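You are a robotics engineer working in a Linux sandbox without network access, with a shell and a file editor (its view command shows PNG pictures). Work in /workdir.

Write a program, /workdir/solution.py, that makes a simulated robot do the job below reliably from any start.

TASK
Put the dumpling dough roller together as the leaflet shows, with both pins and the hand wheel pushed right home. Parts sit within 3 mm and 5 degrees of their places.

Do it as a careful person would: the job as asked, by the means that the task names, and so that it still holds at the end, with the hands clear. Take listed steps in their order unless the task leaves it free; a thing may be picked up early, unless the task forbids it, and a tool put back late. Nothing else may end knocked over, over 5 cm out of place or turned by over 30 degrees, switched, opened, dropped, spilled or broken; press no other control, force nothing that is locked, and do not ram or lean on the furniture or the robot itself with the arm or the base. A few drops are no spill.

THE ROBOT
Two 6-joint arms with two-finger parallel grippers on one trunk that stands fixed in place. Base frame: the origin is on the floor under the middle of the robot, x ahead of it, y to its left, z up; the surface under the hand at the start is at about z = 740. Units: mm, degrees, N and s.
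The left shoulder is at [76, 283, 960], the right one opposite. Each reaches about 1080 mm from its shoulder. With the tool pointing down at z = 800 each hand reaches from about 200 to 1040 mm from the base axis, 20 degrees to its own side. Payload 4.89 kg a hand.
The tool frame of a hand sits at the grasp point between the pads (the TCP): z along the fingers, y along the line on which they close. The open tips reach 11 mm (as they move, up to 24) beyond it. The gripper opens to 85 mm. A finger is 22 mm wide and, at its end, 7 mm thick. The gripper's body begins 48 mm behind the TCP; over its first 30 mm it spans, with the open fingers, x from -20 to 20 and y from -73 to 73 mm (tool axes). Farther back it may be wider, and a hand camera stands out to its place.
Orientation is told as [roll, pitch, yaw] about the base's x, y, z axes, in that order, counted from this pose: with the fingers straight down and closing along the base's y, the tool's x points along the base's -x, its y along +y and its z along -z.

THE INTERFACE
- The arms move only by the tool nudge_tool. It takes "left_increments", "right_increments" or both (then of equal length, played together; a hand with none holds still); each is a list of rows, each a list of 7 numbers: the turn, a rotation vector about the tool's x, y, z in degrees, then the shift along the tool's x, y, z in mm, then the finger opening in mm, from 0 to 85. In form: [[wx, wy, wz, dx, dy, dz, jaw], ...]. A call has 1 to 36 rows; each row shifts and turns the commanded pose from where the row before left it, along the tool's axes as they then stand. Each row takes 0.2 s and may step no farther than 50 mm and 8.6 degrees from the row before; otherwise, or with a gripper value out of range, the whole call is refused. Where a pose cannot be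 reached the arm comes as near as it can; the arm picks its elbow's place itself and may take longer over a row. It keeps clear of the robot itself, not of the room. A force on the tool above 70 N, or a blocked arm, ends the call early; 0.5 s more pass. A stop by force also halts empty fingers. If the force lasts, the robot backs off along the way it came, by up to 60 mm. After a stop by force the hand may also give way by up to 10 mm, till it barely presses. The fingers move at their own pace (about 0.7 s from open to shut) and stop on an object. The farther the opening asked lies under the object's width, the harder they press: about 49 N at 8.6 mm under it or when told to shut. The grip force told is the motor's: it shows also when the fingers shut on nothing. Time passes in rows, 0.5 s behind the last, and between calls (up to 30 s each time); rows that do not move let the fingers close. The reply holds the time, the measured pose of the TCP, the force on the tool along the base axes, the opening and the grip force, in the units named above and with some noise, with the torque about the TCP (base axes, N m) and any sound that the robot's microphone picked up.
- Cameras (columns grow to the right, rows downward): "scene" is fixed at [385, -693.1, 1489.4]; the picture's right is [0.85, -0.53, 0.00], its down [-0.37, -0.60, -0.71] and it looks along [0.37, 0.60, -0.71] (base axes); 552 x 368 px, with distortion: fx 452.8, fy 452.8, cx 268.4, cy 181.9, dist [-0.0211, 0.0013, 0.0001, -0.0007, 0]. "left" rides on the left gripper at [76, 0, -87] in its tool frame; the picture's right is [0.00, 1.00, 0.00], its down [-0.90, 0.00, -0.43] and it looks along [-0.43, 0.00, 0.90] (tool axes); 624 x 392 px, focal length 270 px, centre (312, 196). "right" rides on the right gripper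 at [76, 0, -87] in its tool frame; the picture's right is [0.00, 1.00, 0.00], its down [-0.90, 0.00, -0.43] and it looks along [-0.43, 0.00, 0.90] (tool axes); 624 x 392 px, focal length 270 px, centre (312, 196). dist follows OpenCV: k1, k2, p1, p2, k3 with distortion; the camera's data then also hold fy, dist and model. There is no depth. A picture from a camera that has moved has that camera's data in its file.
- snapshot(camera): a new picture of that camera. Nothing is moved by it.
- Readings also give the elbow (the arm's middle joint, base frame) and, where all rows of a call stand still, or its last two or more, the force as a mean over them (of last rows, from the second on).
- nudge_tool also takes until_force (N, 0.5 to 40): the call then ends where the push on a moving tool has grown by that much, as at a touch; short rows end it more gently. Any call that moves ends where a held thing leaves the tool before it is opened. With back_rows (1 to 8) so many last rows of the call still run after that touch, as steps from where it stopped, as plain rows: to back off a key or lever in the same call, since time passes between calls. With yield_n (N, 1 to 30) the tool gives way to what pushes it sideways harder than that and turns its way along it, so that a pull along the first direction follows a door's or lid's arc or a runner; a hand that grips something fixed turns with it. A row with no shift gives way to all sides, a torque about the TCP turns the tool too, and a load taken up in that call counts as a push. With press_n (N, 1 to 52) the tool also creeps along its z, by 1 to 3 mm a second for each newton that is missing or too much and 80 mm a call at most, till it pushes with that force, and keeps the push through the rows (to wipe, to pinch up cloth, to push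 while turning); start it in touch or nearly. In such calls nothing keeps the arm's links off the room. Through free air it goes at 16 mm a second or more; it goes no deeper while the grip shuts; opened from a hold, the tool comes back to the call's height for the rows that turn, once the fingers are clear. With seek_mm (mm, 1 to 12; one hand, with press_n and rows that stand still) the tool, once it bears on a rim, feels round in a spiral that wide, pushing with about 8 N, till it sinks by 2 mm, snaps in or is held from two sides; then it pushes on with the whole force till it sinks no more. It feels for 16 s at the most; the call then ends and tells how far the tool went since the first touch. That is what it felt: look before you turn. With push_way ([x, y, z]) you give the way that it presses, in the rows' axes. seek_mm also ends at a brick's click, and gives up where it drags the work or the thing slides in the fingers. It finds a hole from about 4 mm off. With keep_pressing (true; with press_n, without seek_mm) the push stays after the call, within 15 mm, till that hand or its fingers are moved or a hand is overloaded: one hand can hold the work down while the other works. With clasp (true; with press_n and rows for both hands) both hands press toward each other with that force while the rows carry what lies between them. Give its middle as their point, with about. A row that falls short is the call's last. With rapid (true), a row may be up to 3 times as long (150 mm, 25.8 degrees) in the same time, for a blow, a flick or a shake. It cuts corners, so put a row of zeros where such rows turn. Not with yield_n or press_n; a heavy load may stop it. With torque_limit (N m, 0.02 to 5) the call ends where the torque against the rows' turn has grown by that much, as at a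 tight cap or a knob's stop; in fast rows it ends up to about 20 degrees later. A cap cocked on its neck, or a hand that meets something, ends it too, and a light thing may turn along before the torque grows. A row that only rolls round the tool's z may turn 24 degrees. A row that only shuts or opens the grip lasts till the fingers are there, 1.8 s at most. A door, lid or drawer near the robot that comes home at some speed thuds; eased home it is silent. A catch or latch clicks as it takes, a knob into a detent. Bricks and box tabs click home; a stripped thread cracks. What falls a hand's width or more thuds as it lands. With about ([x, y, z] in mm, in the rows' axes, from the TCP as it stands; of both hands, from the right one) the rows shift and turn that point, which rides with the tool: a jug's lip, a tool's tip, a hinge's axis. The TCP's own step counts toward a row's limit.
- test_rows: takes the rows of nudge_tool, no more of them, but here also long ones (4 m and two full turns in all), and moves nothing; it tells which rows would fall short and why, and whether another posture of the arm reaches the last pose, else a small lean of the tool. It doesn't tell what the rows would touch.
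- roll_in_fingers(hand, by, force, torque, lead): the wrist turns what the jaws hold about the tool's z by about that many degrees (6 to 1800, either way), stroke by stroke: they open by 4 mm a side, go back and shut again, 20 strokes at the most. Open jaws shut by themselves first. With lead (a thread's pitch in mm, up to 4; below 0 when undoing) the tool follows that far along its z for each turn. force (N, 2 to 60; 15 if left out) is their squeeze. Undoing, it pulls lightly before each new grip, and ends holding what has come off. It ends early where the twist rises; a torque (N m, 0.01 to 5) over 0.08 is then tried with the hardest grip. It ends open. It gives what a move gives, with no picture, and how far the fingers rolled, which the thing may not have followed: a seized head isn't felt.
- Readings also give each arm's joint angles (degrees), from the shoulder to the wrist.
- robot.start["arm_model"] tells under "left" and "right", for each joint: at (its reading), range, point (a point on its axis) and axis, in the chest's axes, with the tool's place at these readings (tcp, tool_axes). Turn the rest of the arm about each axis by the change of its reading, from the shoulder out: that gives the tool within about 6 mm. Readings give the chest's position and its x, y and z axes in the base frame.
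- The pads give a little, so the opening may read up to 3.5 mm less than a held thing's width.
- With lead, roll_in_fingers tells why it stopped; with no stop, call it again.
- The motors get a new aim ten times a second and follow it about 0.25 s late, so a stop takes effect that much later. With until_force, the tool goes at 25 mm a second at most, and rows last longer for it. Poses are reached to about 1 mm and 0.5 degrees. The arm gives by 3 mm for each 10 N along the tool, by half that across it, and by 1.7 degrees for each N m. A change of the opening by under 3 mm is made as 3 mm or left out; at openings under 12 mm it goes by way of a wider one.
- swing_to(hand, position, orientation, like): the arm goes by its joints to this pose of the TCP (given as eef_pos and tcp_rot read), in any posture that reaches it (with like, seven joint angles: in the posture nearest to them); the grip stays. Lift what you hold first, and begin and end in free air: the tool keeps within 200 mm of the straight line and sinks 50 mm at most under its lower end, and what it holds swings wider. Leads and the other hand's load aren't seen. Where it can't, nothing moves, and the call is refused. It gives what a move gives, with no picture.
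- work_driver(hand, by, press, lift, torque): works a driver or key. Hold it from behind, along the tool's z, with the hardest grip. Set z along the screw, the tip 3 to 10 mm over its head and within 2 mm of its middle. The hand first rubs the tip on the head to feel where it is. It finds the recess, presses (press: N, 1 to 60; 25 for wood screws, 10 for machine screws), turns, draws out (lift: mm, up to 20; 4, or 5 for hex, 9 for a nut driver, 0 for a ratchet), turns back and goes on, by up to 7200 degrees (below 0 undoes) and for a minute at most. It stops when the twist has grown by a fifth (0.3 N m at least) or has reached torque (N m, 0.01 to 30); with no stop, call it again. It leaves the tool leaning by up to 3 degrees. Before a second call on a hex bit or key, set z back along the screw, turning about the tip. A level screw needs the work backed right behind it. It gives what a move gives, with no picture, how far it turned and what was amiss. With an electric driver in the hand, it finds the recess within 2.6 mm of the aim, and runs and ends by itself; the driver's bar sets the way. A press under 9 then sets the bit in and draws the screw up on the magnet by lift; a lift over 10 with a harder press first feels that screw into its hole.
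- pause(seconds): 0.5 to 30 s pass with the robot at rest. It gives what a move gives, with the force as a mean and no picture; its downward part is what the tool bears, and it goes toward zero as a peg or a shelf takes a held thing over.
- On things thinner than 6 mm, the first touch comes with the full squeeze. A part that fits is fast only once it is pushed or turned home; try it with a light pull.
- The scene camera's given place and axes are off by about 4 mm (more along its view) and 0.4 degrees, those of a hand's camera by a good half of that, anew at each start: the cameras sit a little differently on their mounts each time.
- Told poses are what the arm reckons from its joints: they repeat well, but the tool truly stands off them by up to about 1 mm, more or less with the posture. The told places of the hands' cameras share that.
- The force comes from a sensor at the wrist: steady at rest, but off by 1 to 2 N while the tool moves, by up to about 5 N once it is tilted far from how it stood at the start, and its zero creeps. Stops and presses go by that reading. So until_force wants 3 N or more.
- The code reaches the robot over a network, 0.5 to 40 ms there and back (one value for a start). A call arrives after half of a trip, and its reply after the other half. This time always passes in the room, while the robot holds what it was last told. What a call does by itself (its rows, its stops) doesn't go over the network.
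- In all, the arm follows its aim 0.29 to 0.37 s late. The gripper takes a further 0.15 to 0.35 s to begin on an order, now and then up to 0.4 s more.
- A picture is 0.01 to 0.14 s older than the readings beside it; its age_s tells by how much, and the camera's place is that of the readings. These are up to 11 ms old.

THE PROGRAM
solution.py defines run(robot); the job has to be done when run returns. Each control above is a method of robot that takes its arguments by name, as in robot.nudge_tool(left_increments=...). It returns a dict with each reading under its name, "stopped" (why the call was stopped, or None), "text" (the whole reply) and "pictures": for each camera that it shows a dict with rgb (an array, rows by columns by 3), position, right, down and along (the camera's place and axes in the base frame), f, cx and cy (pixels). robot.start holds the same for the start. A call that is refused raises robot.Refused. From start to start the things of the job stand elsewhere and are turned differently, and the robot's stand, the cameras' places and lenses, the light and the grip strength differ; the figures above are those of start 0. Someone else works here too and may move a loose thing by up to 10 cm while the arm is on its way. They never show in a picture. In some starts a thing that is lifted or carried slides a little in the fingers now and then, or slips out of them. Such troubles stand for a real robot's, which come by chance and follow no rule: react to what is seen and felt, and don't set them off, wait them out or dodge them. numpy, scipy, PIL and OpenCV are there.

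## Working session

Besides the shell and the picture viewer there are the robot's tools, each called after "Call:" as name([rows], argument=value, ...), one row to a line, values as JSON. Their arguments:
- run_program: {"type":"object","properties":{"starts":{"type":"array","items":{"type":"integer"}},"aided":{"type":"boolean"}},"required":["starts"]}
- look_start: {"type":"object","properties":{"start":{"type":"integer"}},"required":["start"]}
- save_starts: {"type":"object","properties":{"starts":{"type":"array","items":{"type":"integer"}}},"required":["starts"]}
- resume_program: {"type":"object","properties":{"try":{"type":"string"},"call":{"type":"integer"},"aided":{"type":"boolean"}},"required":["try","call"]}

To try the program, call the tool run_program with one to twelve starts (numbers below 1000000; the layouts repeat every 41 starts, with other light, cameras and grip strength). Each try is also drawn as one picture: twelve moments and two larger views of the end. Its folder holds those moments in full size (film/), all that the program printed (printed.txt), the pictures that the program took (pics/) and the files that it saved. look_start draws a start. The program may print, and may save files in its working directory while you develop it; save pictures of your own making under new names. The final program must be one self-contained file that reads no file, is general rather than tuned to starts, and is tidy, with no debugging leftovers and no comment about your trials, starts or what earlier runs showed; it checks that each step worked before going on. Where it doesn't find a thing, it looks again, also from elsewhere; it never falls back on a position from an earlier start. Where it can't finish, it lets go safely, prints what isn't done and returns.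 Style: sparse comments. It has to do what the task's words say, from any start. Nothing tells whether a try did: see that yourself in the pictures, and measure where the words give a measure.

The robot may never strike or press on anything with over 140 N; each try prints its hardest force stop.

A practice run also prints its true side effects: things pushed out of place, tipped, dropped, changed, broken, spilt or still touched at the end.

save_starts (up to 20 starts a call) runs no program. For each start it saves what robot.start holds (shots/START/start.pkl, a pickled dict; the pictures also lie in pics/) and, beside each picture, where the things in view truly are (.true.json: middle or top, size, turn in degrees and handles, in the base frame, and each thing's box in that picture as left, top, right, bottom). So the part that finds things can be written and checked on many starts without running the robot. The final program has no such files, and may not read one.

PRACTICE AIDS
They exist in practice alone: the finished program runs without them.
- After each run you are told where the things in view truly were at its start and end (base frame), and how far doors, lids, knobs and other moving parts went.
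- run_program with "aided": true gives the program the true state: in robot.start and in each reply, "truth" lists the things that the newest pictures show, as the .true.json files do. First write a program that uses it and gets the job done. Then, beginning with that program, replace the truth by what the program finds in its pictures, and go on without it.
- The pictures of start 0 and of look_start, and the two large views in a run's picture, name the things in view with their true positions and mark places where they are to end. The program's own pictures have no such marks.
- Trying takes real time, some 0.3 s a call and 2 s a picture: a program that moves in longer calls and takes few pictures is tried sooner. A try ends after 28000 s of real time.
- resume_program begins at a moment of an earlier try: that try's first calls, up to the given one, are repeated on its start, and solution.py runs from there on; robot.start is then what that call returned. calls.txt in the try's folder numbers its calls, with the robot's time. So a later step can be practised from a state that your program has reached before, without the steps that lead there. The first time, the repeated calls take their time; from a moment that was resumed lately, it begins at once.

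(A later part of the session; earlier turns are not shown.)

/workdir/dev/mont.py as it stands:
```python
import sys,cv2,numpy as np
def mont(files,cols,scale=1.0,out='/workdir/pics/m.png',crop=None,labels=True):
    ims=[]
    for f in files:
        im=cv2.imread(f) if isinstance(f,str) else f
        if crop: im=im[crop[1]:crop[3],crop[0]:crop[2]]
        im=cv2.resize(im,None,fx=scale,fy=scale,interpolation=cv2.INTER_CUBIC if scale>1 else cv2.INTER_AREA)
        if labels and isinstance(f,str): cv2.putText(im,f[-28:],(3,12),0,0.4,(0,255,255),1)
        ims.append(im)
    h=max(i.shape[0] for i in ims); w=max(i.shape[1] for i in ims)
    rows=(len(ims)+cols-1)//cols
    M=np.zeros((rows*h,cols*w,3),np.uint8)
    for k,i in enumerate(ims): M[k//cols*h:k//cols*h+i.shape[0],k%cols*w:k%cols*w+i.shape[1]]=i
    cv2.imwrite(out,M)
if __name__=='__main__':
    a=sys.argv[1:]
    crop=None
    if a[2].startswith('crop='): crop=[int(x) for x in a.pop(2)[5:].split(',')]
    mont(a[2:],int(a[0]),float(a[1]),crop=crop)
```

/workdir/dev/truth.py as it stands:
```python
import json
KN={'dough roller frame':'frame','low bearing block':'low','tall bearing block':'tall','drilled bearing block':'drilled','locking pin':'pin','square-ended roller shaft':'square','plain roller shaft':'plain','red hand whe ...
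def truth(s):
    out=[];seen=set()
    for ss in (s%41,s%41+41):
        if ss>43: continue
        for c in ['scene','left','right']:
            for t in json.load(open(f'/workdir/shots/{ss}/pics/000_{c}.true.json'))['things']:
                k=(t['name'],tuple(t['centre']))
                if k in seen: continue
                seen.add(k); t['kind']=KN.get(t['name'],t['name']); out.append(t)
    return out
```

```bash
cd /workdir && cat src/f_plan.py
```

```text
# ---------------------------------------------------------------- seats and grips

POST_TOP, POSTS_WIDTH, WHEEL_ON_SHAFT, HOVER = 146.7, 75.8, 85.0, 8.0
FURNITURE = ("leaflet", "left board", "right board")


class Seat:
    """Where a part ends in the frame's axes, the way it goes in, how deep, and how far short it may be let go."""

    def __init__(self, name, kind, at, way=-Z, depth=None, shorts=(0,)):
        self.name, self.kind, self.T, self.way, self.shorts = name, kind, pose(at), way, shorts
        self.depth = depth or POST_TOP - at[2] - SHAPES[kind].low[2]
        self.travel, self.part, self.entered = self.depth + HOVER, None, None

    def fitting(self, T):
        """The pose in the seat that is nearest to T."""
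        if self.kind in SYMMETRIES:
            return min((self.T @ S for S in SYMMETRIES[self.kind]), key=lambda home: apart(home, T)[1])
        axis = Y if self.kind == "pin" else X
        return pose(self.T[:3, 3], (swing(T[:3, :3] @ axis, axis) @ T)[:3, :3])


def seats():
    def pair(name, kind, y, z, *args, **options):
        return [Seat(f"{name} on the {side} side", kind, (x, y, z), *args, **options) for side, x in (("gear", -56.2), ("wheel", 56.2))]

    slides = (0, 4, 8, 12, 16, 20, 25)
    return [Seat("flour tray", "tray", (0, 0, 20)), *pair("low block", "low", 0, 63.7, shorts=slides),
            Seat("square-ended roller", "square", (0, 0, 71.2)), *pair("tall block", "tall", 0, 93.7, shorts=slides[:3]),
            Seat("plain roller", "plain", (0, 0, 115.2)), *pair("drilled block", "drilled", 0, 130.7, shorts=slides[:4]),
            *pair("pin", "pin", -9.4, 134.8, Y, 83, (0, 6, 12, 20, 28, 36)), Seat("green plate", "green", (0, 30.1, 109), shorts=slides[:3]),
            Seat("yellow plate", "yellow", (0, -30.1, 109), shorts=slides[:3]), Seat("hand wheel", "wheel", (WHEEL_ON_SHAFT, 0, 71.2), -X, 25.5, (0, 4, 8, 11, 13))]


def ways_round(kind):
    """The turns of a part that leave it right in its seat, each with a cost."""
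    if kind in ("plain", "pin"):
        return [(turn(X if kind == "plain" else Y, a), 0) for a in range(-60, 61, 20)]
    if kind in ("square", "wheel"):
        return [(turn(X, a), 2.0 * (kind == "wheel" and a != 0)) for a in (0, 90, 180, 270)]
    return [(S, 0) for S in SYMMETRIES[kind]]


def upright(thing):
    """Renames the roll of a round part so that its z points up as far as its symmetry allows."""
    if thing.kind in ("plain", "square", "pin"):
        rolls = [thing.T @ turn(Y if thing.kind == "pin" else X, a) for a in range(0, 360, 90 if thing.kind == "square" else 2)]
        thing.T = max(rolls, key=lambda T: T[2, 2])


def pulls(part):
    """Small turns, in its own axes, that the closing fingers can give a part: a leaning wheel is raised on its rim."""
    up = part.T[2, :3]
    slope = np.degrees(np.arcsin(min(1, abs(up[0]))))
    if part.kind != "wheel" or not 5 < slope < 80:
        return [np.eye(4)]
    foot = (7.4 if up[0] < 0 else -4.5) * X - 59.5 * unit(up * (0, 1, 1))
    hinge = unit(np.cross(X, up)) * np.sign(-up[0])
    return [pose(foot) @ turn(hinge, a) @ pose(-foot) for a in (0, 8, 12, 17) if a < slope + 2]


def deeper(width, opening):
    """The shift that keeps the finger tips in place when they open from a width."""
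    return shift(z=tip_reach(width) - tip_reach(min(85, opening)))


def lean(axis, degrees, v):
    return turn(axis, degrees)[:3, :3] @ v


@functools.cache
def grips(kind):
    """Tool poses in the part's axes, with the part's width there and a cost."""
    found, half = [], SHAPES[kind].high

    def add(tips, closing, approach, width, cost):
        for y in (closing, -closing):
            found.append((pose(tips - tip_reach(width) * approach, np.c_[np.cross(y, approach), y, approach]), width, cost))

    if kind in BLOCKS:
        for k, degrees in itertools.product(range(3), range(0, 360, 15)):
            closing, approach = np.eye(3)[k], lean(np.eye(3)[k], degrees, np.eye(3)[k - 1])
            surface = (half / np.maximum(np.abs(approach), 1e-6)).min()
            for depth, cost in ((17, 0.0), (12, 0.15), (9, 0.6)) if k == 0 else ((surface + 4, 0.3), (surface - 2, 0.8)):
                add((depth - surface) * approach, closing, approach, 2 * half[k], cost)
    elif kind in ("square", "plain"):
        for roll, tilt, x, depth in itertools.product(range(-75, 76, 15), (0, -15, 15, -30, 30), (0, -12, 12, -22, 24), (11, 6)):
            approach = lean(X, roll, lean(Y, tilt, -Z))
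            add(depth * approach + (x - 3) * X, lean(X, roll, Y), approach, 42, (x / 14) ** 2 + (depth < 8))
    elif kind == "pin":
        spots = (-43, 9, 23.4, 0), (-43, 6, 23.4, 0.2), (-43, 3, 23.4, 1), (-34, 6, 23.4, 1.5), (-14, 4, 8, 4)
        for roll, tilt, (y, depth, width, cost) in itertools.product(range(-40, 41, 20), range(-60, 61, 15), spots):
            approach = lean(Y, roll, lean(X, tilt, -Z))
            add(depth * approach + y * Y, lean(Y, roll, X), approach, width, cost)
    elif kind == "tray":
        for x, tilt, flip in itertools.product((0, -11, 11, -20, 20), (0, -10, 10), (1, -1)):
            add(np.array([x, 0, -3.0 * flip]), Y, lean(Y, tilt, -Z * flip), 57, abs(x) / 20)
        for roll in (30, 60, 120, 150, 210, 240, 300, 330):
            add(np.zeros(3), Y, lean(Y, roll, -Z), 57, 3)
    elif kind == "wheel":
        for roll in (*range(-130, 131, 10), -136, 136, -142, 142, -148, 148):
            approach = lean(X, roll, -Z)
            for radius, cost in ((29, 0), (36, 0.3), (43, 0.8)):
                add(1.5 * X - radius * approach, X, approach, 12, cost + 0.2 * (abs(roll) > 145))
        for roll, tilt in itertools.product(range(0, 180, 30), (0, -25, 25, -50, 50)):
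            approach = lean(X, roll, lean(Y, tilt, -X))
            add(np.array([39, 0, -43]) + 13 * approach, lean(X, roll, Y), approach, 17, 2.5)
        for roll in range(0, 180, 30):
            add(-5.7 * X, lean(X, roll, Y), X, 30, 2.5)
    else:
        for x, tilt in itertools.product((0, -18, 18, -30, 30), range(-75, 76, 15)):
            add(np.array([x, 0, 59 - 22 * np.cos(np.radians(tilt))]), Y, lean(Y, tilt, -Z), 4, abs(x) / 40 + abs(tilt) / 100)
        for edge, tilt in itertools.product(((50, 0, 30), (-50, 0, 30), (50, 0, -40), (-50, 0, -40), (0, 0, -59)), (0, -30, 30)):
            inward = -np.sign(edge[0]) * X if edge[0] else Z
            add(edge + 20 * inward, Y, lean(Y, tilt, inward), 4, 1)
        # a plate that lies flat is pinched by a strip, with one finger in the window
        low, high = WINDOWS[kind]
        for (a, b), x, face, depth in itertools.product(((-59, low), (high, 59)), (0, -22, 22), (1, -1), (2.2, 0.5)):
            add(np.array([x, depth * face, (a + b) / 2]), Z, face * Y, b - a, 1 + abs(x) / 20 + 2 * (b > 0) + 3 * (depth < 2))
    return [np.array(column) for column in zip(*found)]


# ---------------------------------------------------------------- room to move

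def nearest(shape, T, thing, limit):
    """The distance between a shape at T and a thing, or `limit` if it is at least that."""
    if np.linalg.norm(apply(T, shape.middle) - thing.middle) > shape.radius + thing.shape.radius + limit:
        return limit
    across = inv(T) @ thing.T
    for a, b, M in ((shape, thing.shape, across), (thing.shape, shape, inv(across))):
        pts = apply(M, b.skin)
        pts = pts[((pts > a.low - limit) & (pts < a.high + limit)).all(1)]
        if len(pts):
            limit = min(limit, a.distance(pts).min())
    return limit


def has_room(shape, T, things, margin):
    return (apply(T, shape.corners)[:, 2].min() > TABLE + margin
            and all(nearest(shape, T, t, need) >= need for t in things for need in [margin + 3 * (t.kind == "leaflet")]))


def arm_has_room(arm, T, things, margin=12):
    if not np.isfinite(arm.chain.strain(T)) or T[1, 3] * arm.side < -340:
        return False
    q = arm.chain.joints(T)
    centres, radii = arm.chain.balls(q)
    return ((centres[:, 2] - radii).min() > TABLE + margin
            and all((t.shape.distance(apply(inv(t.T), centres)) - radii).min() > margin for t in things if t.shape.radius > 60)
            and all(t.shape.distance(arm.chain.upper_arm(q)).min() > UPPER_ARM_GUARD for t in things if t.kind == "arm"))


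def line_is_free(arm, a, b, opening, things, margin, every=14):
    steps = np.linspace(0, 1, int(apart(a, b)[0] / every) + 2)
    return (all(has_room(hand_shape(opening), between(a, b, t), things, margin) for t in steps)
            and all(arm_has_room(arm, T, things) for T in (a, b)))


def route(arm, goal, things, load=None):
    """Poses that lead up, across and down to the goal, or None. `load` is a shape and its pose in the hand."""
    bodies = [(hand_shape(opening), np.eye(4)) for opening in {round(arm.width), round(arm.jaw)}] + ([load] if load else [])

    def free(poses, easy_ends):
        for T in poses:
            away = min(np.linalg.norm(T[:3, 3] - end[:3, 3]) for end in easy_ends)
            margin = min(20, away / 6 - 2)
            if away > 8 and not (arm_has_room(arm, T, things) and all(has_room(s, T @ at, things, margin) for s, at in bodies)):
                return False
        return True

    def exits(T):
        rise = max(0, TABLE + 190 - min(apply(T @ at, s.corners)[:, 2].min() for s, at in bodies))
        inward = unit((arm.chain.base - T[:3, 3]) * (1, 1, 0))
        groups = [[(min(lead, rise) * Z, up * rise * Z + back * inward) for lead in ((0, 40) if back else (0,))]
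                  for up, back in ((1, 0), (1, 40), (1, 90), (1, 160), (0.5, 0), (0.5, 60), (0.5, 160), (1.5, 100))]
        asides = [far * lean(Z, bend, inward) for far in (40, 80) for bend in range(0, 360, 45)]
        for legs in groups + [[(aside, aside + rise * Z) for aside in asides], [(0, 0)]]:
            for corner, top in ((moved(T, a), moved(T, b)) for a, b in legs):
                way = [between(a, b, t) for a, b in ((T, corner), (corner, top)) for t in np.linspace(0, 1, int(apart(a, b)[0] / 25) + 2)[1:]]
                if arm.chain.strain(top) < arm.chain.strain(T) + 1.2 and free(way, [T]):
                    yield [corner, top] if apart(T, corner)[0] > 1 else [top]
                    break

    ends = arm.aim, goal
    if apart(*ends)[0] < 70 and apart(*ends)[1] < 30 and free([between(*ends, t) for t in (0.25, 0.5, 0.75)], ends):
        return [goal]
    outs, ins = (list(itertools.islice(exits(T), 3)) for T in ends)
    hubs = [[]] + [[shift(x, y * arm.side, z) @ DOWN] for z in (1020, 1120) for x, y in ((640, 200), (560, 50), (560, 400))]
    for hub, out, into in itertools.product(hubs, outs, ins):
        stops = [out[-1], *hub, into[-1]]
        across = [T for a, b in zip(stops, stops[1:]) for T in arm.sweep(a, b)]
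        way = out + out[-1:] + across + into[::-1] + [goal]
        if free(across, ends) and arm.can_follow(way):
            return way
    return None


def unseen(marks, eye, things):
    """The share of the marks that the things hide from an eye."""
    screens = [t for t in things if np.linalg.norm(t.middle - marks[0]) < t.shape.radius + 300]
    return np.any([t.shape.hides(apply(inv(t.T), eye), apply(inv(t.T), marks)) for t in screens], axis=0).mean()


def lookouts(arm, marks, side, things, rivals, spans):
    """Tool poses, best first, from which the camera sees the marks from about `side`, well clear of `rivals`."""
    poses, costs = [], []
    for azimuth, height, span in itertools.product(range(0, 360, 15), (15, 30, 45, 60, 75), spans):
        view = pose(marks.mean(0)) @ turn(Z, azimuth) @ turn(Y, height) @ shift(-span) @ turn(Y, 90)
        hidden = unseen(marks, view[:3, 3], things + rivals[:2])
        for roll in range(0, 360, 45) if hidden < 0.75 else ():
            poses.append(view @ turn(Z, roll) @ inv(CAMERA))
            costs.append(span / 130 - 3 * abs(view[:3, 2] @ side) + angle(poses[-1][:3, 2], -Z) / 80 + 5 * hidden)
    costs = np.array(costs) + arm.chain.strain(np.reshape(poses, (-1, 4, 4)))
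    hand = hand_shape(arm.width)
    for k in np.argsort(costs)[:np.isfinite(costs).sum()]:
        if arm_has_room(arm, poses[k], things + rivals, 30) and has_room(hand, poses[k], things, 25) and has_room(hand, poses[k], rivals, 45):
            yield poses[k]


# ---------------------------------------------------------------- choosing arms and grips

BACK_OFF = 45.0


def check_pick(arm, part, T, width, things):
    """The cost and the finger opening for taking (or setting down) a part with the tool at T, or None."""
    in_window = part.kind in WINDOWS and width > 20
    if not arm_has_room(arm, moved(T, 30 * Z), things):
        return None
    if not in_window and not line_is_free(arm, T, T @ shift(z=-30), width + 8, [part], 0.5):
        return None
    if in_window:
        tries = [(min(10, np.ptp(WINDOWS[part.kind]) - 7), -1.5, 0)]
    else:
        tries = (16, 2.5, 0), (10, 1.5, 0.7), (6, 0.7, 2.5)
    for spare, margin, cost in tries:
        if line_is_free(arm, T, T @ shift(z=-BACK_OFF), min(85, width + spare), things, margin):
            return cost, min(85, width + spare)
    return None


def check_seat(arm, seat, home, way, G, width, things):
    """The cost, how far short of home the part is let go, and the pose to withdraw to; or None."""
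    hover = moved(home, -seat.travel * way)
    if not has_room(SHAPES[seat.kind], hover, [t for t in things if not t.built and t.kind != "frame"], 2):
        return None
    for short in seat.shorts:
        part = Thing(seat.kind, moved(home, -short * way))
        T = part.T @ G
        if has_room(hand_shape(width + 5), T, things, 1.2):
            for back in (T @ shift(z=-BACK_OFF), moved(T, 60 * Z)):
                if (line_is_free(arm, T, back, width + 5, things, 1.0) and line_is_free(arm, T, back, width + 5, [part], 0.3)
                        and line_is_free(arm, T, hover @ G, width, things, 1.2)):
                    return short / 8, short, inv(T) @ back
            if not line_is_free(arm, hover @ G, hover @ G, width, things, 1.2):
                break
    return None


def spare_places(kind, things, top):
    """Poses in which a part can be laid on free table between the arms."""
    rests = [turn(Y, 11), turn(Y, 114)] if kind == "wheel" else [turn(X, -6)] if kind == "pin" else RESTS.get(kind, [UPRIGHT])
    spots = np.array([(x, y, TABLE + 5) for x in range(420, 900, 25) for y in range(-400, 401, 25)], float)
    room = np.min([t.shape.distance(apply(inv(t.T), spots)) for t in things], axis=0)
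    room = np.minimum(room, [cv2.pointPolygonTest(top.astype(np.float32), (x, y), True) for x, y, _ in spots]) - SHAPES[kind].radius
    worth = np.where(room > 12, np.minimum(room, 70) - np.hypot(spots[:, 0] - 600, spots[:, 1]) / 6, -np.inf)
    places = []
    while len(places) < 3 and np.isfinite(worth.max()):
        places.append(spots[worth.argmax()])
        worth[np.linalg.norm(spots - places[-1], axis=1) < 130] = -np.inf
    return [shift(*p[:2]) @ turn(Z, yaw) @ resting(kind, rest) for p in places for yaw in range(0, 360, 30) for rest in rests]


def meeting_places(things):
    """Poses in the air, over the emptiest table between the arms, at which a plate can pass from hand to hand."""
    spots = np.array([(x, y, TABLE + 130) for x in (520, 580, 640, 700) for y in range(-240, 241, 40)], float)
    room = np.min([t.shape.distance(apply(inv(t.T), spots)) for t in things if t.shape.high[2] > 50], axis=0)
    worth = np.minimum(room, 170) - np.hypot(spots[:, 0] - 620, spots[:, 1]) / 4
    facings = turn(X, -45), turn(X, 45), turn(Z, 90) @ turn(Y, 45)
    return [pose(spots[worth.argmax()] + up * Z) @ turn(Z, yaw) @ facing @ turn(Y, roll)
            for up in (0, 70) for yaw in (-30, 0, 30) for facing in facings for roll in (0, 90, -90, 180)]


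class Move:
    """One carry with this arm and grip: to a seat, or (with `short` None) to the table or to the grip that comes `then`."""

    def __init__(self, arm, G, width, opening, pull=np.eye(4), target=None, short=None, back=None):
        self.arm, self.G, self.width, self.opening, self.pull = arm, G, width, opening, pull
        self.target, self.short, self.back, self.then = target, short, back, None


def plan(arms, part, seat, home, way, things, top, failed=()):
    """The cheapest chain of carries that takes the part to its seat: its cost and its first move."""
    G, widths, grip_costs = grips(part.kind)
    things, holder, in_air = [t for t in things if t is not part], [arm for arm in arms if arm.load is part], part.kind in WINDOWS
    if holder:
        G, widths, grip_costs = np.r_[G, [inv(holder[0].hold)]], np.r_[widths, holder[0].grip.width], np.r_[grip_costs, 0]
    turns, ends = pulls(part), ways_round(part.kind)
    places = meeting_places(things) if in_air else spare_places(part.kind, things, top)
    states = np.array([part.T @ S for S in turns] + [home @ S for S, _ in ends] + places)
    starts, goals, relays = slice(len(turns)), slice(len(turns), len(turns) + len(ends)), slice(len(turns) + len(ends), None)
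    tools = states[:, None] @ G
    tilt = np.degrees(np.arccos(np.clip(-tools[..., 2, 2], -1, 1)))
    lowest = np.stack([(tools[:, g, 2, :3] @ hand_shape(w + 6).corners.T).min(1) for g, w in enumerate(widths)], 1) + tools[..., 2, 3]
    base = np.where((lowest > TABLE + 0.7 - 2.2 * in_air) & (tilt < 100), (tilt / 45) ** 2 + grip_costs / 2, np.inf)
    base[starts] += np.arange(len(turns))[:, None] * (1 + 1.5 * grip_costs)
    base[goals] += np.array([c for _, c in ends])[:, None] + 20 * (in_air & (widths > 20))
    away = tools @ shift(z=-BACK_OFF)
    away[goals] = tools[goals] - pose(seat.travel * way) + np.eye(4)
    costs = np.array([base + np.maximum(arm.chain.strain(tools), arm.chain.strain(away)) for arm in arms])
    if in_air:
        tips = G[:, :3, 3] + 20 * G[:, :3, 2]
        crowded = (np.linalg.norm(tips[:, None] - tips, axis=2) < 62) | (G[:, :3, 2] @ G[:, :3, 2].T > 0.1)
        for a, arm in enumerate(arms):
            costs[a, relays][tools[relays, :, 1, 2] * arm.side > -0.3] = np.inf
    for arm, T in failed:
        costs[arms.index(arm), starts] += 3 * (np.abs(tools[starts] - T)[..., :3, :] / (0.3, 0.3, 0.3, 8) < 1).all((2, 3))
    checked = {}
    if holder:
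        cell = arms.index(holder[0]), 0, len(G) - 1
        costs[:, starts], costs[1 - cell[0], :, -1] = np.inf, np.inf
        costs[cell], checked[cell] = 0, (0, None)
        costs[cell[0], goals, -1] += [apart(holder[0].pose, T)[1] / 90 * (apart(holder[0].pose, T)[0] < 200) for T in tools[goals, -1]]

    def regrip(ahead):
        """From the cost ahead of each arm, place and grip, the cost of arriving there with each arm and grip."""
        if not in_air:
            return np.broadcast_to(ahead.min((0, 2))[:, None], ahead.shape) + 5
        usable = np.isfinite(ahead).any((0, 1))
        return (ahead[::-1, :, None][..., usable] + np.where(crowded[:, usable], np.inf, 0)).min(3, initial=np.inf) + 8

    while len(checked) < 2500:
        onward, values = [costs[:, goals].min(1)], []
        while len(values) < 2 and places and (costs[:, starts].min(1) + np.array(onward)).min() > 5 * len(onward):
            values.append(costs[:, relays] + regrip(costs[:, relays] + onward[-1][:, None]))
            onward.append(values[-1].min(1))
        totals = costs[:, starts].min(1) + np.array(onward)
        hops, a, g = np.unravel_index(totals.argmin(), totals.shape)
        if not np.isfinite(totals.min()):
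            break
        chain = [(a, costs[a, starts, g].argmin(), g)]
        for level in range(hops - 1, -1, -1):
            s = relays.start + values[level][a, :, g].argmin()
            chain.append((a, s, g))
            ahead = costs[:, s] + onward[level]
            if in_air:
                ahead[a], ahead[:, crowded[g]] = np.inf, np.inf
            a, g = np.unravel_index(ahead.argmin(), ahead.shape)
            chain.append((a, s, g))
        chain.append((a, goals.start + costs[a, goals, g].argmin(), g))
        fresh = [cell for cell in chain[-1:] + chain[:-1] if cell not in checked]
        if not fresh:
            (a, s, g), end = chain[:2]
            plan.chain = " ".join(f"{arms[a].hand[0]}{tilt[s, g]:.0f}" for a, s, g in chain)  #DEV
            move = Move(arms[a], G[g], widths[g], checked[a, s, g][1], turns[s], states[end[1]], *(() if hops else checked[end][1:]))
            if hops and in_air:
                a, s, g = chain[2]
                move.then = Move(arms[a], G[g], widths[g], checked[a, s, g][1])
            return totals.min(), move
        a, s, g = cell = fresh[0]
        if s < starts.stop:
            wide = widths[g] + 2 * apart(tools[s, g], tools[0, g])[0]
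            checked[cell] = check_pick(arms[a], part, tools[s, g] @ deeper(widths[g], wide), wide, things)
        elif s < goals.stop:
            checked[cell] = check_seat(arms[a], seat, states[s], way, G[g], widths[g], things)
        else:
            checked[cell] = check_pick(arms[a], Thing(part.kind, states[s]), tools[s, g], widths[g], things)
        costs[cell] += checked[cell][0] if checked[cell] else np.inf
    return np.inf, None


def pushes(arms, part, home, way, short, things):
    """Ways to push a part home with the finger tips, best first: the arm, its opening, and its pose with the part home."""
    opening, reach = {"wheel": (16, 10.5), "pin": (0, 54.5)}.get(part.kind, (0, part.shape.high[2]))
    hand, things, tries = hand_shape(opening), [t for t in things if t is not part], []
    for roll, tilt, flip in itertools.product(range(0, 360, 15), (0, 15, 30, 45, 60, 70, 78, 90, 102, 115), (1, -1)):
        closing = lean(way, roll, unit(np.cross(way, X + 0.3 * Y + 0.1 * Z)) if abs(way[2]) > 0.7 else np.cross(way, Z))
        approach = lean(closing, tilt, way)
        x = flip * np.cross(closing, approach)
        tip = home[:3, 3] - reach * way - 11 * np.sign(np.round(x @ way, 3)) * x + 4 * (tilt > 85) * approach
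        tries.append(pose(tip - tip_reach(opening) * approach, np.c_[x, flip * closing, approach]))
    tries = np.array(tries)
    costs = np.array([arm.chain.strain(tries) for arm in arms]) + 3 * (1 + tries[:, 2, 2]) + 6 * np.maximum(-tries[:, :3, 2] @ way + 0.1, 0)
    seated = Thing(part.kind, home)
    for a, k in zip(*np.unravel_index(np.argsort(costs, None)[:np.isfinite(costs).sum()], costs.shape)):
        overlap = nearest(hand, tries[k], seated, 0.0)
        T = moved(tries[k], 1.1 * min(overlap + 0.8, 0) * way)
        start = moved(T, -(short + 7) * way)
        if (overlap > (-9 if part.kind == "pin" else -1) and line_is_free(arms[a], start, moved(T, 3 * way), opening, things, 1.0)
                and line_is_free(arms[a], start, start @ shift(z=-BACK_OFF), opening, things + [part], 2.0)):
            yield arms[a], opening, T


def awkwardness(arms, F, things, top):
    """What it would cost to fit each part but the blocks with the frame standing at F."""
    things, costs = [Thing("frame", F)] + [t for t in things if t.kind != "frame"], []
    for seat in seats():
        for part in [t for t in things if t.kind == seat.kind and not t.built][:1]:
            if seat.kind not in BLOCKS:
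                costs.append(min(40, plan(arms, part, seat, F @ seat.T, F[:3, :3] @ seat.way, things, top)[0]))
            things.remove(part)
        things.append(Thing(seat.kind, F @ seat.T))
        things[-1].built = True
    return np.array(costs)


def drags(arms, frame, things):
    """Better places for the frame, likeliest first, each with an arm and the tool poses that drag it there."""
    things, places = [t for t in things if t is not frame], []
    for dx, dy, yaw in itertools.product(range(-180, 21, 20), range(-120, 121, 20), range(-105, 106, 15)):
        T = moved(frame.T, (dx, dy, 0)) @ turn(Z, yaw)
        cost = np.hypot(dx, dy) / 80 + abs(yaw) / 60 + max(0, T[0, 3] - 740) / 25 + abs(T[1, 3]) / 120 + 6 * max(0, T[0, 0] - 0.2)
        places.append((cost, T))
    holds = [shift(x, 0, 124) @ turn(Y, tilt) @ turn(Z, flip) @ DOWN @ shift(z=-tip_reach(POSTS_WIDTH))
             for x in (-56.2, 56.2) for tilt in (0, -15, 15, -30, 30) for flip in (0, 180)]
    gaps, offered = [nearest(frame.shape, frame.T, t, 60) - 2 for t in things], []
    for _, goal in sorted(places, key=lambda place: place[0])[:400]:
        if any(np.all(np.less(apart(goal, T), (45, 25))) for T in offered):
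            continue
        way = np.array([between(frame.T, goal, t) for t in np.linspace(0, 1, 9)])
        if not all(nearest(frame.shape, T, t, need) >= need for T, wish in zip(way[::-1], [50] + [20] * 7)
                   for t, now in zip(things, gaps) for need in [min(now, 20 if t.kind in FURNITURE else wish)]):
            continue
        options = [(arm.chain.strain(way @ G).max() + angle(G[:3, 2], -Z) / 30 - ((way[0] @ G - way[0]) * (goal - way[0]))[:2, 3].sum() / 6000,
                    arm, way @ G) for arm in arms for G in holds]
        for cost, arm, tools in sorted(options, key=lambda option: option[0]):
            if np.isfinite(cost) and check_pick(arm, frame, tools[0], POSTS_WIDTH, things) and all(
                    line_is_free(arm, T, T @ shift(z=-BACK_OFF), 85, things, 12, 45) for T in tools[1:]):
                offered.append(goal)
                yield goal, arm, tools
                break
```

```bash
cd /workdir && cat dev/drop.py dev/build.py dev/tr.sh; cat dev/env.py | head -150
```

```text
import sys
kinds=sys.argv[1].split(','); seed=int(sys.argv[2]) if len(sys.argv)>2 else 0; lo,hi=(map(float,sys.argv[3].split(',')) if len(sys.argv)>3 else (0.15,1))
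open('/tmp/drop_main.py','w').write(f'''
_dropped, _insert, _rng = set(), Job.insert, []
def _dropping(job, move, seat):
    arm = move.arm
    if not _rng: _rng.append(np.random.default_rng({seed} + int(abs(job.frame.T[0, 3]) / 3)))
    if seat.kind not in {kinds} or seat.name in _dropped: return _insert(job, move, seat)
    _dropped.add(seat.name)
    way = job.way_to(arm, moved(move.target, -seat.travel * job.frame.T[:3, :3] @ seat.way) @ inv(arm.hold))
    if way is None: return _insert(job, move, seat)
    f = _rng[0].uniform({lo}, {hi})
    job.follow(arm, way[:max(1, int(len(way) * f + 0.5))])
    arm.go(jaw=arm.grip.width + 12, rest=3); arm.go(jaw=0, rest=4)
    note("DROPPED", seat.name, f, inv(job.frame.T) @ arm.pose @ arm.hold, (arm.pose @ arm.hold)[:3, 3])
    raise Trouble("dropped for practice")
Job.insert = _dropping
''')
import sys,glob
def source(main=None):
    fs=sorted(glob.glob('/workdir/src/*.py'))
    return ''.join(open(f).read() for f in fs)+(open(main).read() if main else '')
if __name__=='__main__':
    a=sys.argv[1:]
    s=source()
    if a and a[0]=='dev': s+=open('/workdir/dev/hook.py').read()+''.join(open(f).read() for f in a[1:])
    else: s=''.join(l for l in s.splitlines(True) if not l.rstrip().endswith('#DEV'))
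    compile(s,'solution.py','exec'); open('/workdir/solution.py','w').write(s); print(s.count('\n'),'lines')
for d in runs/$1_start*; do echo "== $d"; grep -E -B1 "TEXT heard|TROUBLE|SLID|GAVE|MOVED|again|Traceback|no frame|backing" $d/notes.txt | grep -v "^--\|TEXT stopped\|in hand\|survey leaflet" | sed 's/stopped in row \([0-9]*\) (\([a-z]*\) hand)/r\1/; s/; the commanded pose is now the measured one//; s/^c[0-9]* //; s/the held thing left the tool/LEFT/; s/ G \[.*//' | cut -c1-${2:-130}; done
import os; os.environ['OMP_NUM_THREADS']=os.environ['OPENBLAS_NUM_THREADS']='1'
import sys,glob,pickle,time,json
sys.path.insert(0,'/workdir/dev')
for _f in sorted(glob.glob('/workdir/src/*.py')): exec(compile(open(_f).read(),_f,'exec'))
from mont import mont
from truth import truth,KN
np.set_printoptions(precision=2,suppress=True,linewidth=170)
def rundir(run): return sorted(glob.glob(f'/workdir/runs/{run}'))[-1]
def loadlog(run):
    d=rundir(run); out=[]
    with open(d+'/log.pkl','rb') as f:
        while True:
            try: out.append(pickle.load(f))
            except EOFError: break
    files=[f for f in sorted(glob.glob(d+'/pics/*.png'),key=lambda f:int(f.split('/')[-1].split('_')[0])) if '/000_' not in f]
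    files=files[len(files)-sum(len(r['pictures']) for n,k,r in out[1:]):]
    for n,kw,rep in out:
        for c,p in rep['pictures'].items():
            p['file']=f'{d}/pics/000_{c}.png' if n=='start' else files.pop(0)
    return out
def withrgb(p): return dict(p,rgb=cv2.imread(p['file'])[...,::-1].copy())
class Fake:
    def __init__(s,start): s.start=dict(start,pictures={c:withrgb(start['pictures'][c]) if c in start['pictures'] and os.path.exists(start['pictures'][c]['file']) else dict(rgb=np.zeros((240,8,3),np.uint8)) for c in HANDS})
def loadpics(run,first=0,last=None,arms=None):
    L=loadlog(run); arms=arms or {h:Arm(Fake(L[0][2]),h) for h in HANDS}; P=[]; k=0
    for n,kw,rep in L[1:]:
        if n=='snapshot':
            (h,p),=rep['pictures'].items()
            if k>=first and (last is None or k<last): P.append(Picture(withrgb(p),arms[h])); P[-1].file=p['file']; P[-1].eef=arms[h].pose
            k+=1
        elif 'left_width' in rep:
            for a in arms.values(): a.read(rep)
    return arms,P
def draw(p,things,k=2,crop=None,gamma=.7,col=(255,0,255)):
    im=cv2.resize((255*(cv2.imread(p.file)/255.)**gamma).astype(np.uint8),None,fx=k,fy=k,interpolation=cv2.INTER_CUBIC)
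    for t in things:
        s=p.edges(t,[o for o in things if o is not t])
        if s is None: continue
        for u,n in zip(s[1],s[2]):
            d=n[::-1]*(1,-1)*.6
            cv2.line(im,tuple(((u-d+.5)*k*8-4).astype(int)),tuple(((u+d+.5)*k*8-4).astype(int)),col,1,cv2.LINE_AA,3)
    return im if crop is None else im[int(crop[1]*k):int(crop[3]*k),int(crop[0]*k):int(crop[2]*k)]
PAL={'table':(60,110,60),'board':(130,70,70),'brass':(0,200,255),'wood':(30,80,150),'red':(0,0,255),'green':(0,255,0),'pale':(255,255,255),'dark':(200,0,200)}
def classes(p): return (np.clip(sum(p.maps[c][...,None]/255.*np.array(v) for c,v in PAL.items()),0,255)*(.3+.7*(p.clear>0))[...,None]).astype(np.uint8)
def world(s):
    arms,P=loadpics(f'012_start{s}'); P=P[1:9]+P[10:]
    th,m,er,top=pickle.load(open(f'/workdir/dev/world{s}.pkl','rb'))
    for h in HANDS: arms[h].mount=m[h]
    for p,e in zip(P,er): p.error=e
    return arms,P,[Thing(*t) for t in th],top
def around(P,T,at,n=3,w=60):
    probe=Thing('low',pose(at)); out=[]
    for p in best_views(probe,P,[],n):
        u=np.clip(p.project(np.array(at,float)),w,(624-w,392-w)).astype(int); c=(u[0]-w,u[1]-w,u[0]+w,u[1]+w)
        out.append(draw(p,T,3,c))
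    return out
def states(run):
    out=[]
    with open(rundir(run)+'/states.pkl','rb') as f:
        while True:
            try: out.append(pickle.load(f))
            except EOFError: break
    return out
def revive(st,start):
    job=Job.__new__(Job); job.things=[]; job.top=st['top']; job.seats=seats(); job.tours=1; job.seen_frame=None; job.arms=[Arm(start,h) for h in HANDS]
    for d in st['things']: t=Thing(d['kind'],d['T']); vars(t).update(d); job.things.append(t)
    for a,d in zip(job.arms,st['arms']): vars(a).update(d); a.load=None if d['load'] is None else job.things[d['load']]; a.grip=d.get('grip') and Move(**{k:v for k,v in dict(d['grip'],arm=a).items() if k!='then'})
    for s,i in zip(job.seats,st['seats']): s.part=None if i is None else job.things[i]
    return job
def note(*a): str(a[0]).strip()=='TEXT' or print(*[untwist(v).round(1) if isinstance(v,np.ndarray) and v.shape==(4,4) else round(v,2) if isinstance(v,float) else v for v in a])
def scene(run,name,pics):
    """job at the last state called name; pictures by number p (as in notes)"""
    L=loadlog(run); S=states(run); st=S[name] if isinstance(name,int) else [s for s in S if s['name'].startswith(name)][-1]; job=revive(st,Fake(L[0][2])); P={}; k=0
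    for n,kw,rep in L[1:]:
        if n=='snapshot':
            k+=1; (h,p),=rep['pictures'].items()
            if k in pics: P[k]=Picture(withrgb(p),job.arms[HANDS.index(h)]); P[k].file=p['file']; P[k].truth=rep.get('truth'); P[k].told_eef=P[k].arm.told
        elif 'left_width' in rep:
            for a in job.arms: a.read(rep)
    return job,[P[k] for k in pics]
def picks(run,kinds):
    """(job, part, picture) for each pick of these kinds"""
    import re
    d=rundir(run); lines=open(d+'/notes.txt').read().split('\n'); S=states(run); L=loadlog(run); out=[]
    snaps=[i for i,(n,kw,rep) in enumerate(L) if n=='snapshot']
    for a,b in zip(lines,lines[1:]):
        m=re.search(r'^c(\d+) .* at \[([^\]]*)\]',a); n=re.search(r' p(\d+) t\d+   pick ([-\d.]+)',b)
        if not(m and n) or float(n[2])<.5: continue
        st=[s for s in S if s['call']==int(m[1])][-1]; job=revive(st,Fake(L[0][2])); at=np.array(m[2].split(),float)
        part=min(job.things,key=lambda t:np.linalg.norm(t.T[:3,3]-at))
        if part.kind not in kinds: continue
        i=snaps[int(n[1])-1]
        rep=[r for _,_,r in L[:i] if 'left_width' in r][-1]
        for arm in job.arms: arm.read(rep)
        (h,p),=L[i][2]['pictures'].items(); P=Picture(withrgb(p),job.arms[HANDS.index(h)]); P.file=p['file']; P.n=int(n[1])
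        out.append((job,part,P))
    return out
def drops(run):
    """for each survey after a DROPPED/LEFT: (job before, part kind, pictures, truth list)"""
    import re
    d=rundir(run); lines=open(d+'/notes.txt').read().split('\n'); S=states(run); L=loadlog(run); out=[]
    snaps=[i for i,(n,kw,rep) in enumerate(L) if n=='snapshot']
    for i,l in enumerate(lines):
        if 'DROPPED' in l or 'left the tool' in l:
            c,p0=int(l.split()[0][1:]),int(l.split()[1][1:]); nxt=[x for x in lines[i:] if ' survey ' in x]
            if not nxt: continue
            p1=int(nxt[0].split()[1][1:]); si=max(k for k,s in enumerate(S) if s['call']<c)
            out.append((si,list(range(p0+1,p1+1)),l))
    return out
def refind(run,si,pp):
    job,P=scene(run,si,pp); part=[a.load for a in job.arms if a.load][0]; job.things.remove(part)
    for a in job.arms: a.load=None
    job.tour=lambda: P; known=list(job.things); t=time.time(); job.survey()
    return job,P,part.kind,[t for t in job.things if t not in known],time.time()-t
```

```bash
cd /workdir && python3 dev/drop.py tray,low,tall,drilled,square,plain,pin,green,yellow,wheel 1 0.15,0.85 && python3 dev/build.py dev /tmp/drop_main.py
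```

```text
2081 lines
```

Call:
run_program(starts=[19,24,26,29], aided=true)

```text
start 19: the program ran to its end; ended at 555 s after 287 calls; force stops 0; side effects: none; picture: runs/028_start19/film.png
truly, at the start (base frame, mm): dough roller frame middle [763.0, 13.0, 813.0], turned -77.0 degrees; low bearing block middle [627.0, 415.0, 755.0], turned -90.0 degrees; tall bearing block middle [627.0, 340.0, 769.0], turned -90.0 degrees; drilled bearing block middle [627.0, 265.0, 762.0], turned -90.0 degrees; locking pin middle [648.0, -280.0, 767.0], turned -90.0 degrees; low bearing block middle [699.0, 280.0, 755.0], turned 123.0 degrees; tall bearing block middle [702.0, 340.0, 769.0], turned -90.0 degrees; drilled bearing block middle [846.0, 250.0, 762.0], turned -173.0 degrees; locking pin middle [620.0, -418.0, 749.0], turned 92.0 degrees; square-ended roller shaft middle [780.0, 339.0, 776.0], turned -90.0 degrees; plain roller shaft middle [906.0, 368.0, 767.0], turned -5.0 degrees; red hand wheel middle [852.0, -319.0, 806.0], turned 7.0 degrees; flour tray middle [635.0, -175.0, 759.0], turned -90.0 degrees; yellow guard plate middle [745.0, -175.0, 806.0], turned -90.0 degrees; green outlet plate middle [835.0, -175.0, 806.0], turned -90.0 degrees; grey parts board middle [745.0, -240.0, 763.0], turned -90.0 degrees
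truly, at the end (base frame, mm): dough roller frame middle [763.0, 13.0, 813.0], turned -77.0 degrees; low bearing block middle [627.0, 415.0, 755.0], turned -90.0 degrees; tall bearing block middle [627.0, 340.0, 769.0], turned -90.0 degrees; drilled bearing block middle [627.0, 265.0, 762.0], turned -90.0 degrees; locking pin middle [648.0, -280.0, 767.0], turned -90.0 degrees; low bearing block middle [699.0, 280.0, 755.0], turned 123.0 degrees; tall bearing block middle [702.0, 340.0, 769.0], turned -90.0 degrees; drilled bearing block middle [846.0, 250.0, 762.0], turned -173.0 degrees; locking pin middle [620.0, -418.0, 749.0], turned 92.0 degrees; square-ended roller shaft middle [780.0, 339.0, 776.0], turned -90.0 degrees; plain roller shaft middle [906.0, 368.0, 767.0], turned -5.0 degrees; red hand wheel middle [852.0, -319.0, 806.0], turned 7.0 degrees; flour tray middle [735.0, -29.0, 794.0], turned -143.0 degrees; yellow guard plate middle [745.0, -175.0, 806.0], turned -90.0 degrees; green outlet plate middle [835.0, -175.0, 806.0], turned -90.0 degrees
Stopped: no grip serves for the flour tray.
Not in place: flour tray, low block on the gear side, low block on the wheel side, square-ended roller, tall block on the gear side, tall block on the wheel side, plain roller, drilled block on the gear side, drilled block on the wheel side, pin on the gear side, pin on the wheel side, green plate, yellow plate, hand wheel.

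start 24: the program ran to its end; ended at 1011 s after 505 calls; force stops 0; side effects: roller low0 was dropped, not set down; roller low1 was dropped, not set down; roller tray was dropped, not set down; picture: runs/028_start24/film.png
truly, at the start (base frame, mm): dough roller frame middle [671.0, 68.0, 813.0], turned 10.0 degrees; low bearing block middle [527.0, 465.0, 755.0], turned -90.0 degrees; tall bearing block middle [527.0, 390.0, 769.0], turned -90.0 degrees; drilled bearing block middle [527.0, 315.0, 762.0], turned -90.0 degrees; locking pin middle [415.0, -211.0, 749.0], turned 46.0 degrees; low bearing block middle [709.0, 523.0, 753.0], turned 170.0 degrees; tall bearing block middle [595.0, 535.0, 766.0], turned 24.0 degrees; drilled bearing block middle [753.0, 202.0, 755.0], turned -107.0 degrees; locking pin middle [548.0, -288.0, 767.0], turned -90.0 degrees; square-ended roller shaft middle [680.0, 389.0, 776.0], turned -90.0 degrees; plain roller shaft middle [760.0, 404.0, 776.0], turned -90.0 degrees; red hand wheel middle [730.0, -264.0, 806.0], turned -90.0 degrees; flour tray middle [533.0, -139.0, 759.0], turned -87.0 degrees; yellow guard plate middle [645.0, -125.0, 806.0], turned -90.0 degrees; green outlet plate middle [735.0, -125.0, 806.0], turned -90.0 degrees; grey parts board middle [645.0, 390.0, 758.0], turned -90.0 degrees
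truly, at the end (base frame, mm): dough roller frame middle [681.0, 58.0, 813.0], turned 54.0 degrees; low bearing block middle [647.0, 13.0, 804.0], turned -125.0 degrees; tall bearing block middle [527.0, 390.0, 769.0], turned -90.0 degrees; drilled bearing block middle [527.0, 315.0, 762.0], turned -90.0 degrees; locking pin middle [415.0, -211.0, 749.0], turned 46.0 degrees; low bearing block middle [719.0, 449.0, 755.0], turned 165.0 degrees; tall bearing block middle [595.0, 535.0, 766.0], turned 24.0 degrees; drilled bearing block middle [753.0, 202.0, 755.0], turned -107.0 degrees; locking pin middle [548.0, -288.0, 767.0], turned -90.0 degrees; square-ended roller shaft middle [680.0, 389.0, 776.0], turned -90.0 degrees; plain roller shaft middle [760.0, 404.0, 776.0], turned -90.0 degrees; red hand wheel middle [730.0, -264.0, 806.0], turned -90.0 degrees; flour tray middle [681.0, 57.0, 760.0], turned 54.0 degrees; yellow guard plate middle [645.0, -125.0, 806.0], turned -90.0 degrees; green outlet plate middle [735.0, -125.0, 806.0], turned -90.0 degrees; grey parts board middle [645.0, 390.0, 758.0], turned -90.0 degrees
Stopped: no grip serves for the low block on the wheel side.
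Not in place: low block on the wheel side, square-ended roller, tall block on the gear side, tall block on the wheel side, plain roller, drilled block on the gear side, drilled block on the wheel side, pin on the gear side, pin on the wheel side, green plate, yellow plate, hand wheel.

start 26: the program ran to its end; ended at 1332 s after 693 calls; force stops 0; side effects: roller tray was dropped, not set down; roller low0 was dropped, not set down; roller mid0 was dropped, not set down; picture: runs/028_start26/film.png
truly, at the start (base frame, mm): dough roller frame middle [670.0, -44.0, 813.0], turned -90.0 degrees; low bearing block middle [527.0, 315.0, 755.0], turned -90.0 degrees; tall bearing block middle [527.0, 240.0, 769.0], turned -90.0 degrees; drilled bearing block middle [527.0, 165.0, 762.0], turned -90.0 degrees; locking pin middle [555.0, -428.0, 767.0], turned -90.0 degrees; low bearing block middle [608.0, 337.0, 755.0], turned -49.0 degrees; tall bearing block middle [602.0, 240.0, 769.0], turned -90.0 degrees; drilled bearing block middle [702.0, 99.0, 759.0], turned -44.0 degrees; locking pin middle [556.0, -486.0, 767.0], turned -90.0 degrees; square-ended roller shaft middle [680.0, 239.0, 776.0], turned -90.0 degrees; plain roller shaft middle [804.0, 344.0, 767.0], turned 14.0 degrees; red hand wheel middle [803.0, -467.0, 806.0], turned -44.0 degrees; flour tray middle [578.0, -350.0, 759.0], turned -107.0 degrees; yellow guard plate middle [652.0, -323.0, 806.0], turned -90.0 degrees; green outlet plate middle [742.0, -323.0, 806.0], turned -90.0 degrees; grey parts board middle [652.0, -388.0, 763.0], turned -90.0 degrees
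truly, at the end (base frame, mm): dough roller frame middle [671.0, -44.0, 813.0], turned -90.0 degrees; low bearing block middle [670.0, -100.0, 804.0], turned -90.0 degrees; tall bearing block middle [657.0, 105.0, 758.0], turned -90.0 degrees; drilled bearing block middle [527.0, 165.0, 762.0], turned -90.0 degrees; locking pin middle [556.0, -428.0, 767.0], turned -90.0 degrees; tall bearing block middle [671.0, 12.0, 834.0], turned -90.0 degrees; drilled bearing block middle [702.0, 99.0, 759.0], turned -44.0 degrees; locking pin middle [556.0, -486.0, 767.0], turned -90.0 degrees; square-ended roller shaft middle [670.0, -53.0, 812.0], turned -91.0 degrees; plain roller shaft middle [805.0, 344.0, 767.0], turned 14.0 degrees; red hand wheel middle [803.0, -467.0, 806.0], turned -44.0 degrees; flour tray middle [671.0, -44.0, 760.0], turned -91.0 degrees; yellow guard plate middle [652.0, -323.0, 806.0], turned -90.0 degrees; green outlet plate middle [742.0, -323.0, 806.0], turned -90.0 degrees; grey parts board middle [652.0, -388.0, 763.0], turned -90.0 degrees
Stopped: no grip serves for the tall block on the wheel side.
Not in place: tall block on the wheel side, plain roller, drilled block on the gear side, drilled block on the wheel side, pin on the gear side, pin on the wheel side, green plate, yellow plate, hand wheel.

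start 29: the program ran to its end; ended at 555 s after 284 calls; force stops 0; side effects: none; picture: runs/028_start29/film.png
truly, at the start (base frame, mm): dough roller frame middle [702.0, 26.0, 813.0], turned -84.0 degrees; low bearing block middle [577.0, 415.0, 755.0], turned -90.0 degrees; tall bearing block middle [577.0, 340.0, 769.0], turned -90.0 degrees; drilled bearing block middle [577.0, 265.0, 762.0], turned -90.0 degrees; locking pin middle [598.0, -306.0, 767.0], turned -84.0 degrees; low bearing block middle [779.0, 471.0, 754.0], turned 52.0 degrees; tall bearing block middle [653.0, 327.0, 769.0], turned -20.0 degrees; drilled bearing block middle [824.0, 129.0, 755.0], turned -170.0 degrees; locking pin middle [604.0, -364.0, 767.0], turned -84.0 degrees; square-ended roller shaft middle [730.0, 339.0, 776.0], turned -90.0 degrees; plain roller shaft middle [846.0, 342.0, 768.0], turned -25.0 degrees; red hand wheel middle [859.0, -322.0, 806.0], turned 8.0 degrees; flour tray middle [442.0, -270.0, 752.0], turned 78.0 degrees; yellow guard plate middle [684.0, -192.0, 806.0], turned -84.0 degrees; green outlet plate middle [773.0, -183.0, 806.0], turned -84.0 degrees; grey parts board middle [695.0, 340.0, 758.0], turned -90.0 degrees
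truly, at the end (base frame, mm): dough roller frame middle [702.0, 26.0, 813.0], turned -84.0 degrees; low bearing block middle [577.0, 415.0, 755.0], turned -90.0 degrees; tall bearing block middle [577.0, 340.0, 769.0], turned -90.0 degrees; drilled bearing block middle [577.0, 265.0, 762.0], turned -90.0 degrees; locking pin middle [598.0, -306.0, 767.0], turned -84.0 degrees; low bearing block middle [779.0, 471.0, 754.0], turned 52.0 degrees; tall bearing block middle [653.0, 327.0, 769.0], turned -20.0 degrees; drilled bearing block middle [824.0, 129.0, 755.0], turned -170.0 degrees; locking pin middle [604.0, -364.0, 767.0], turned -84.0 degrees; square-ended roller shaft middle [730.0, 339.0, 776.0], turned -90.0 degrees; plain roller shaft middle [846.0, 342.0, 768.0], turned -25.0 degrees; red hand wheel middle [859.0, -322.0, 806.0], turned 8.0 degrees; flour tray middle [470.0, 66.0, 752.0], turned 55.0 degrees; yellow guard plate middle [684.0, -192.0, 806.0], turned -84.0 degrees; green outlet plate middle [773.0, -183.0, 806.0], turned -84.0 degrees; grey parts board middle [695.0, 340.0, 758.0], turned -90.0 degrees
Stopped: no grip serves for the flour tray.
Not in place: flour tray, low block on the gear side, low block on the wheel side, square-ended roller, tall block on the gear side, tall block on the wheel side, plain roller, drilled block on the gear side, drilled block on the wheel side, pin on the gear side, pin on the wheel side, green plate, yellow plate, hand wheel.
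```

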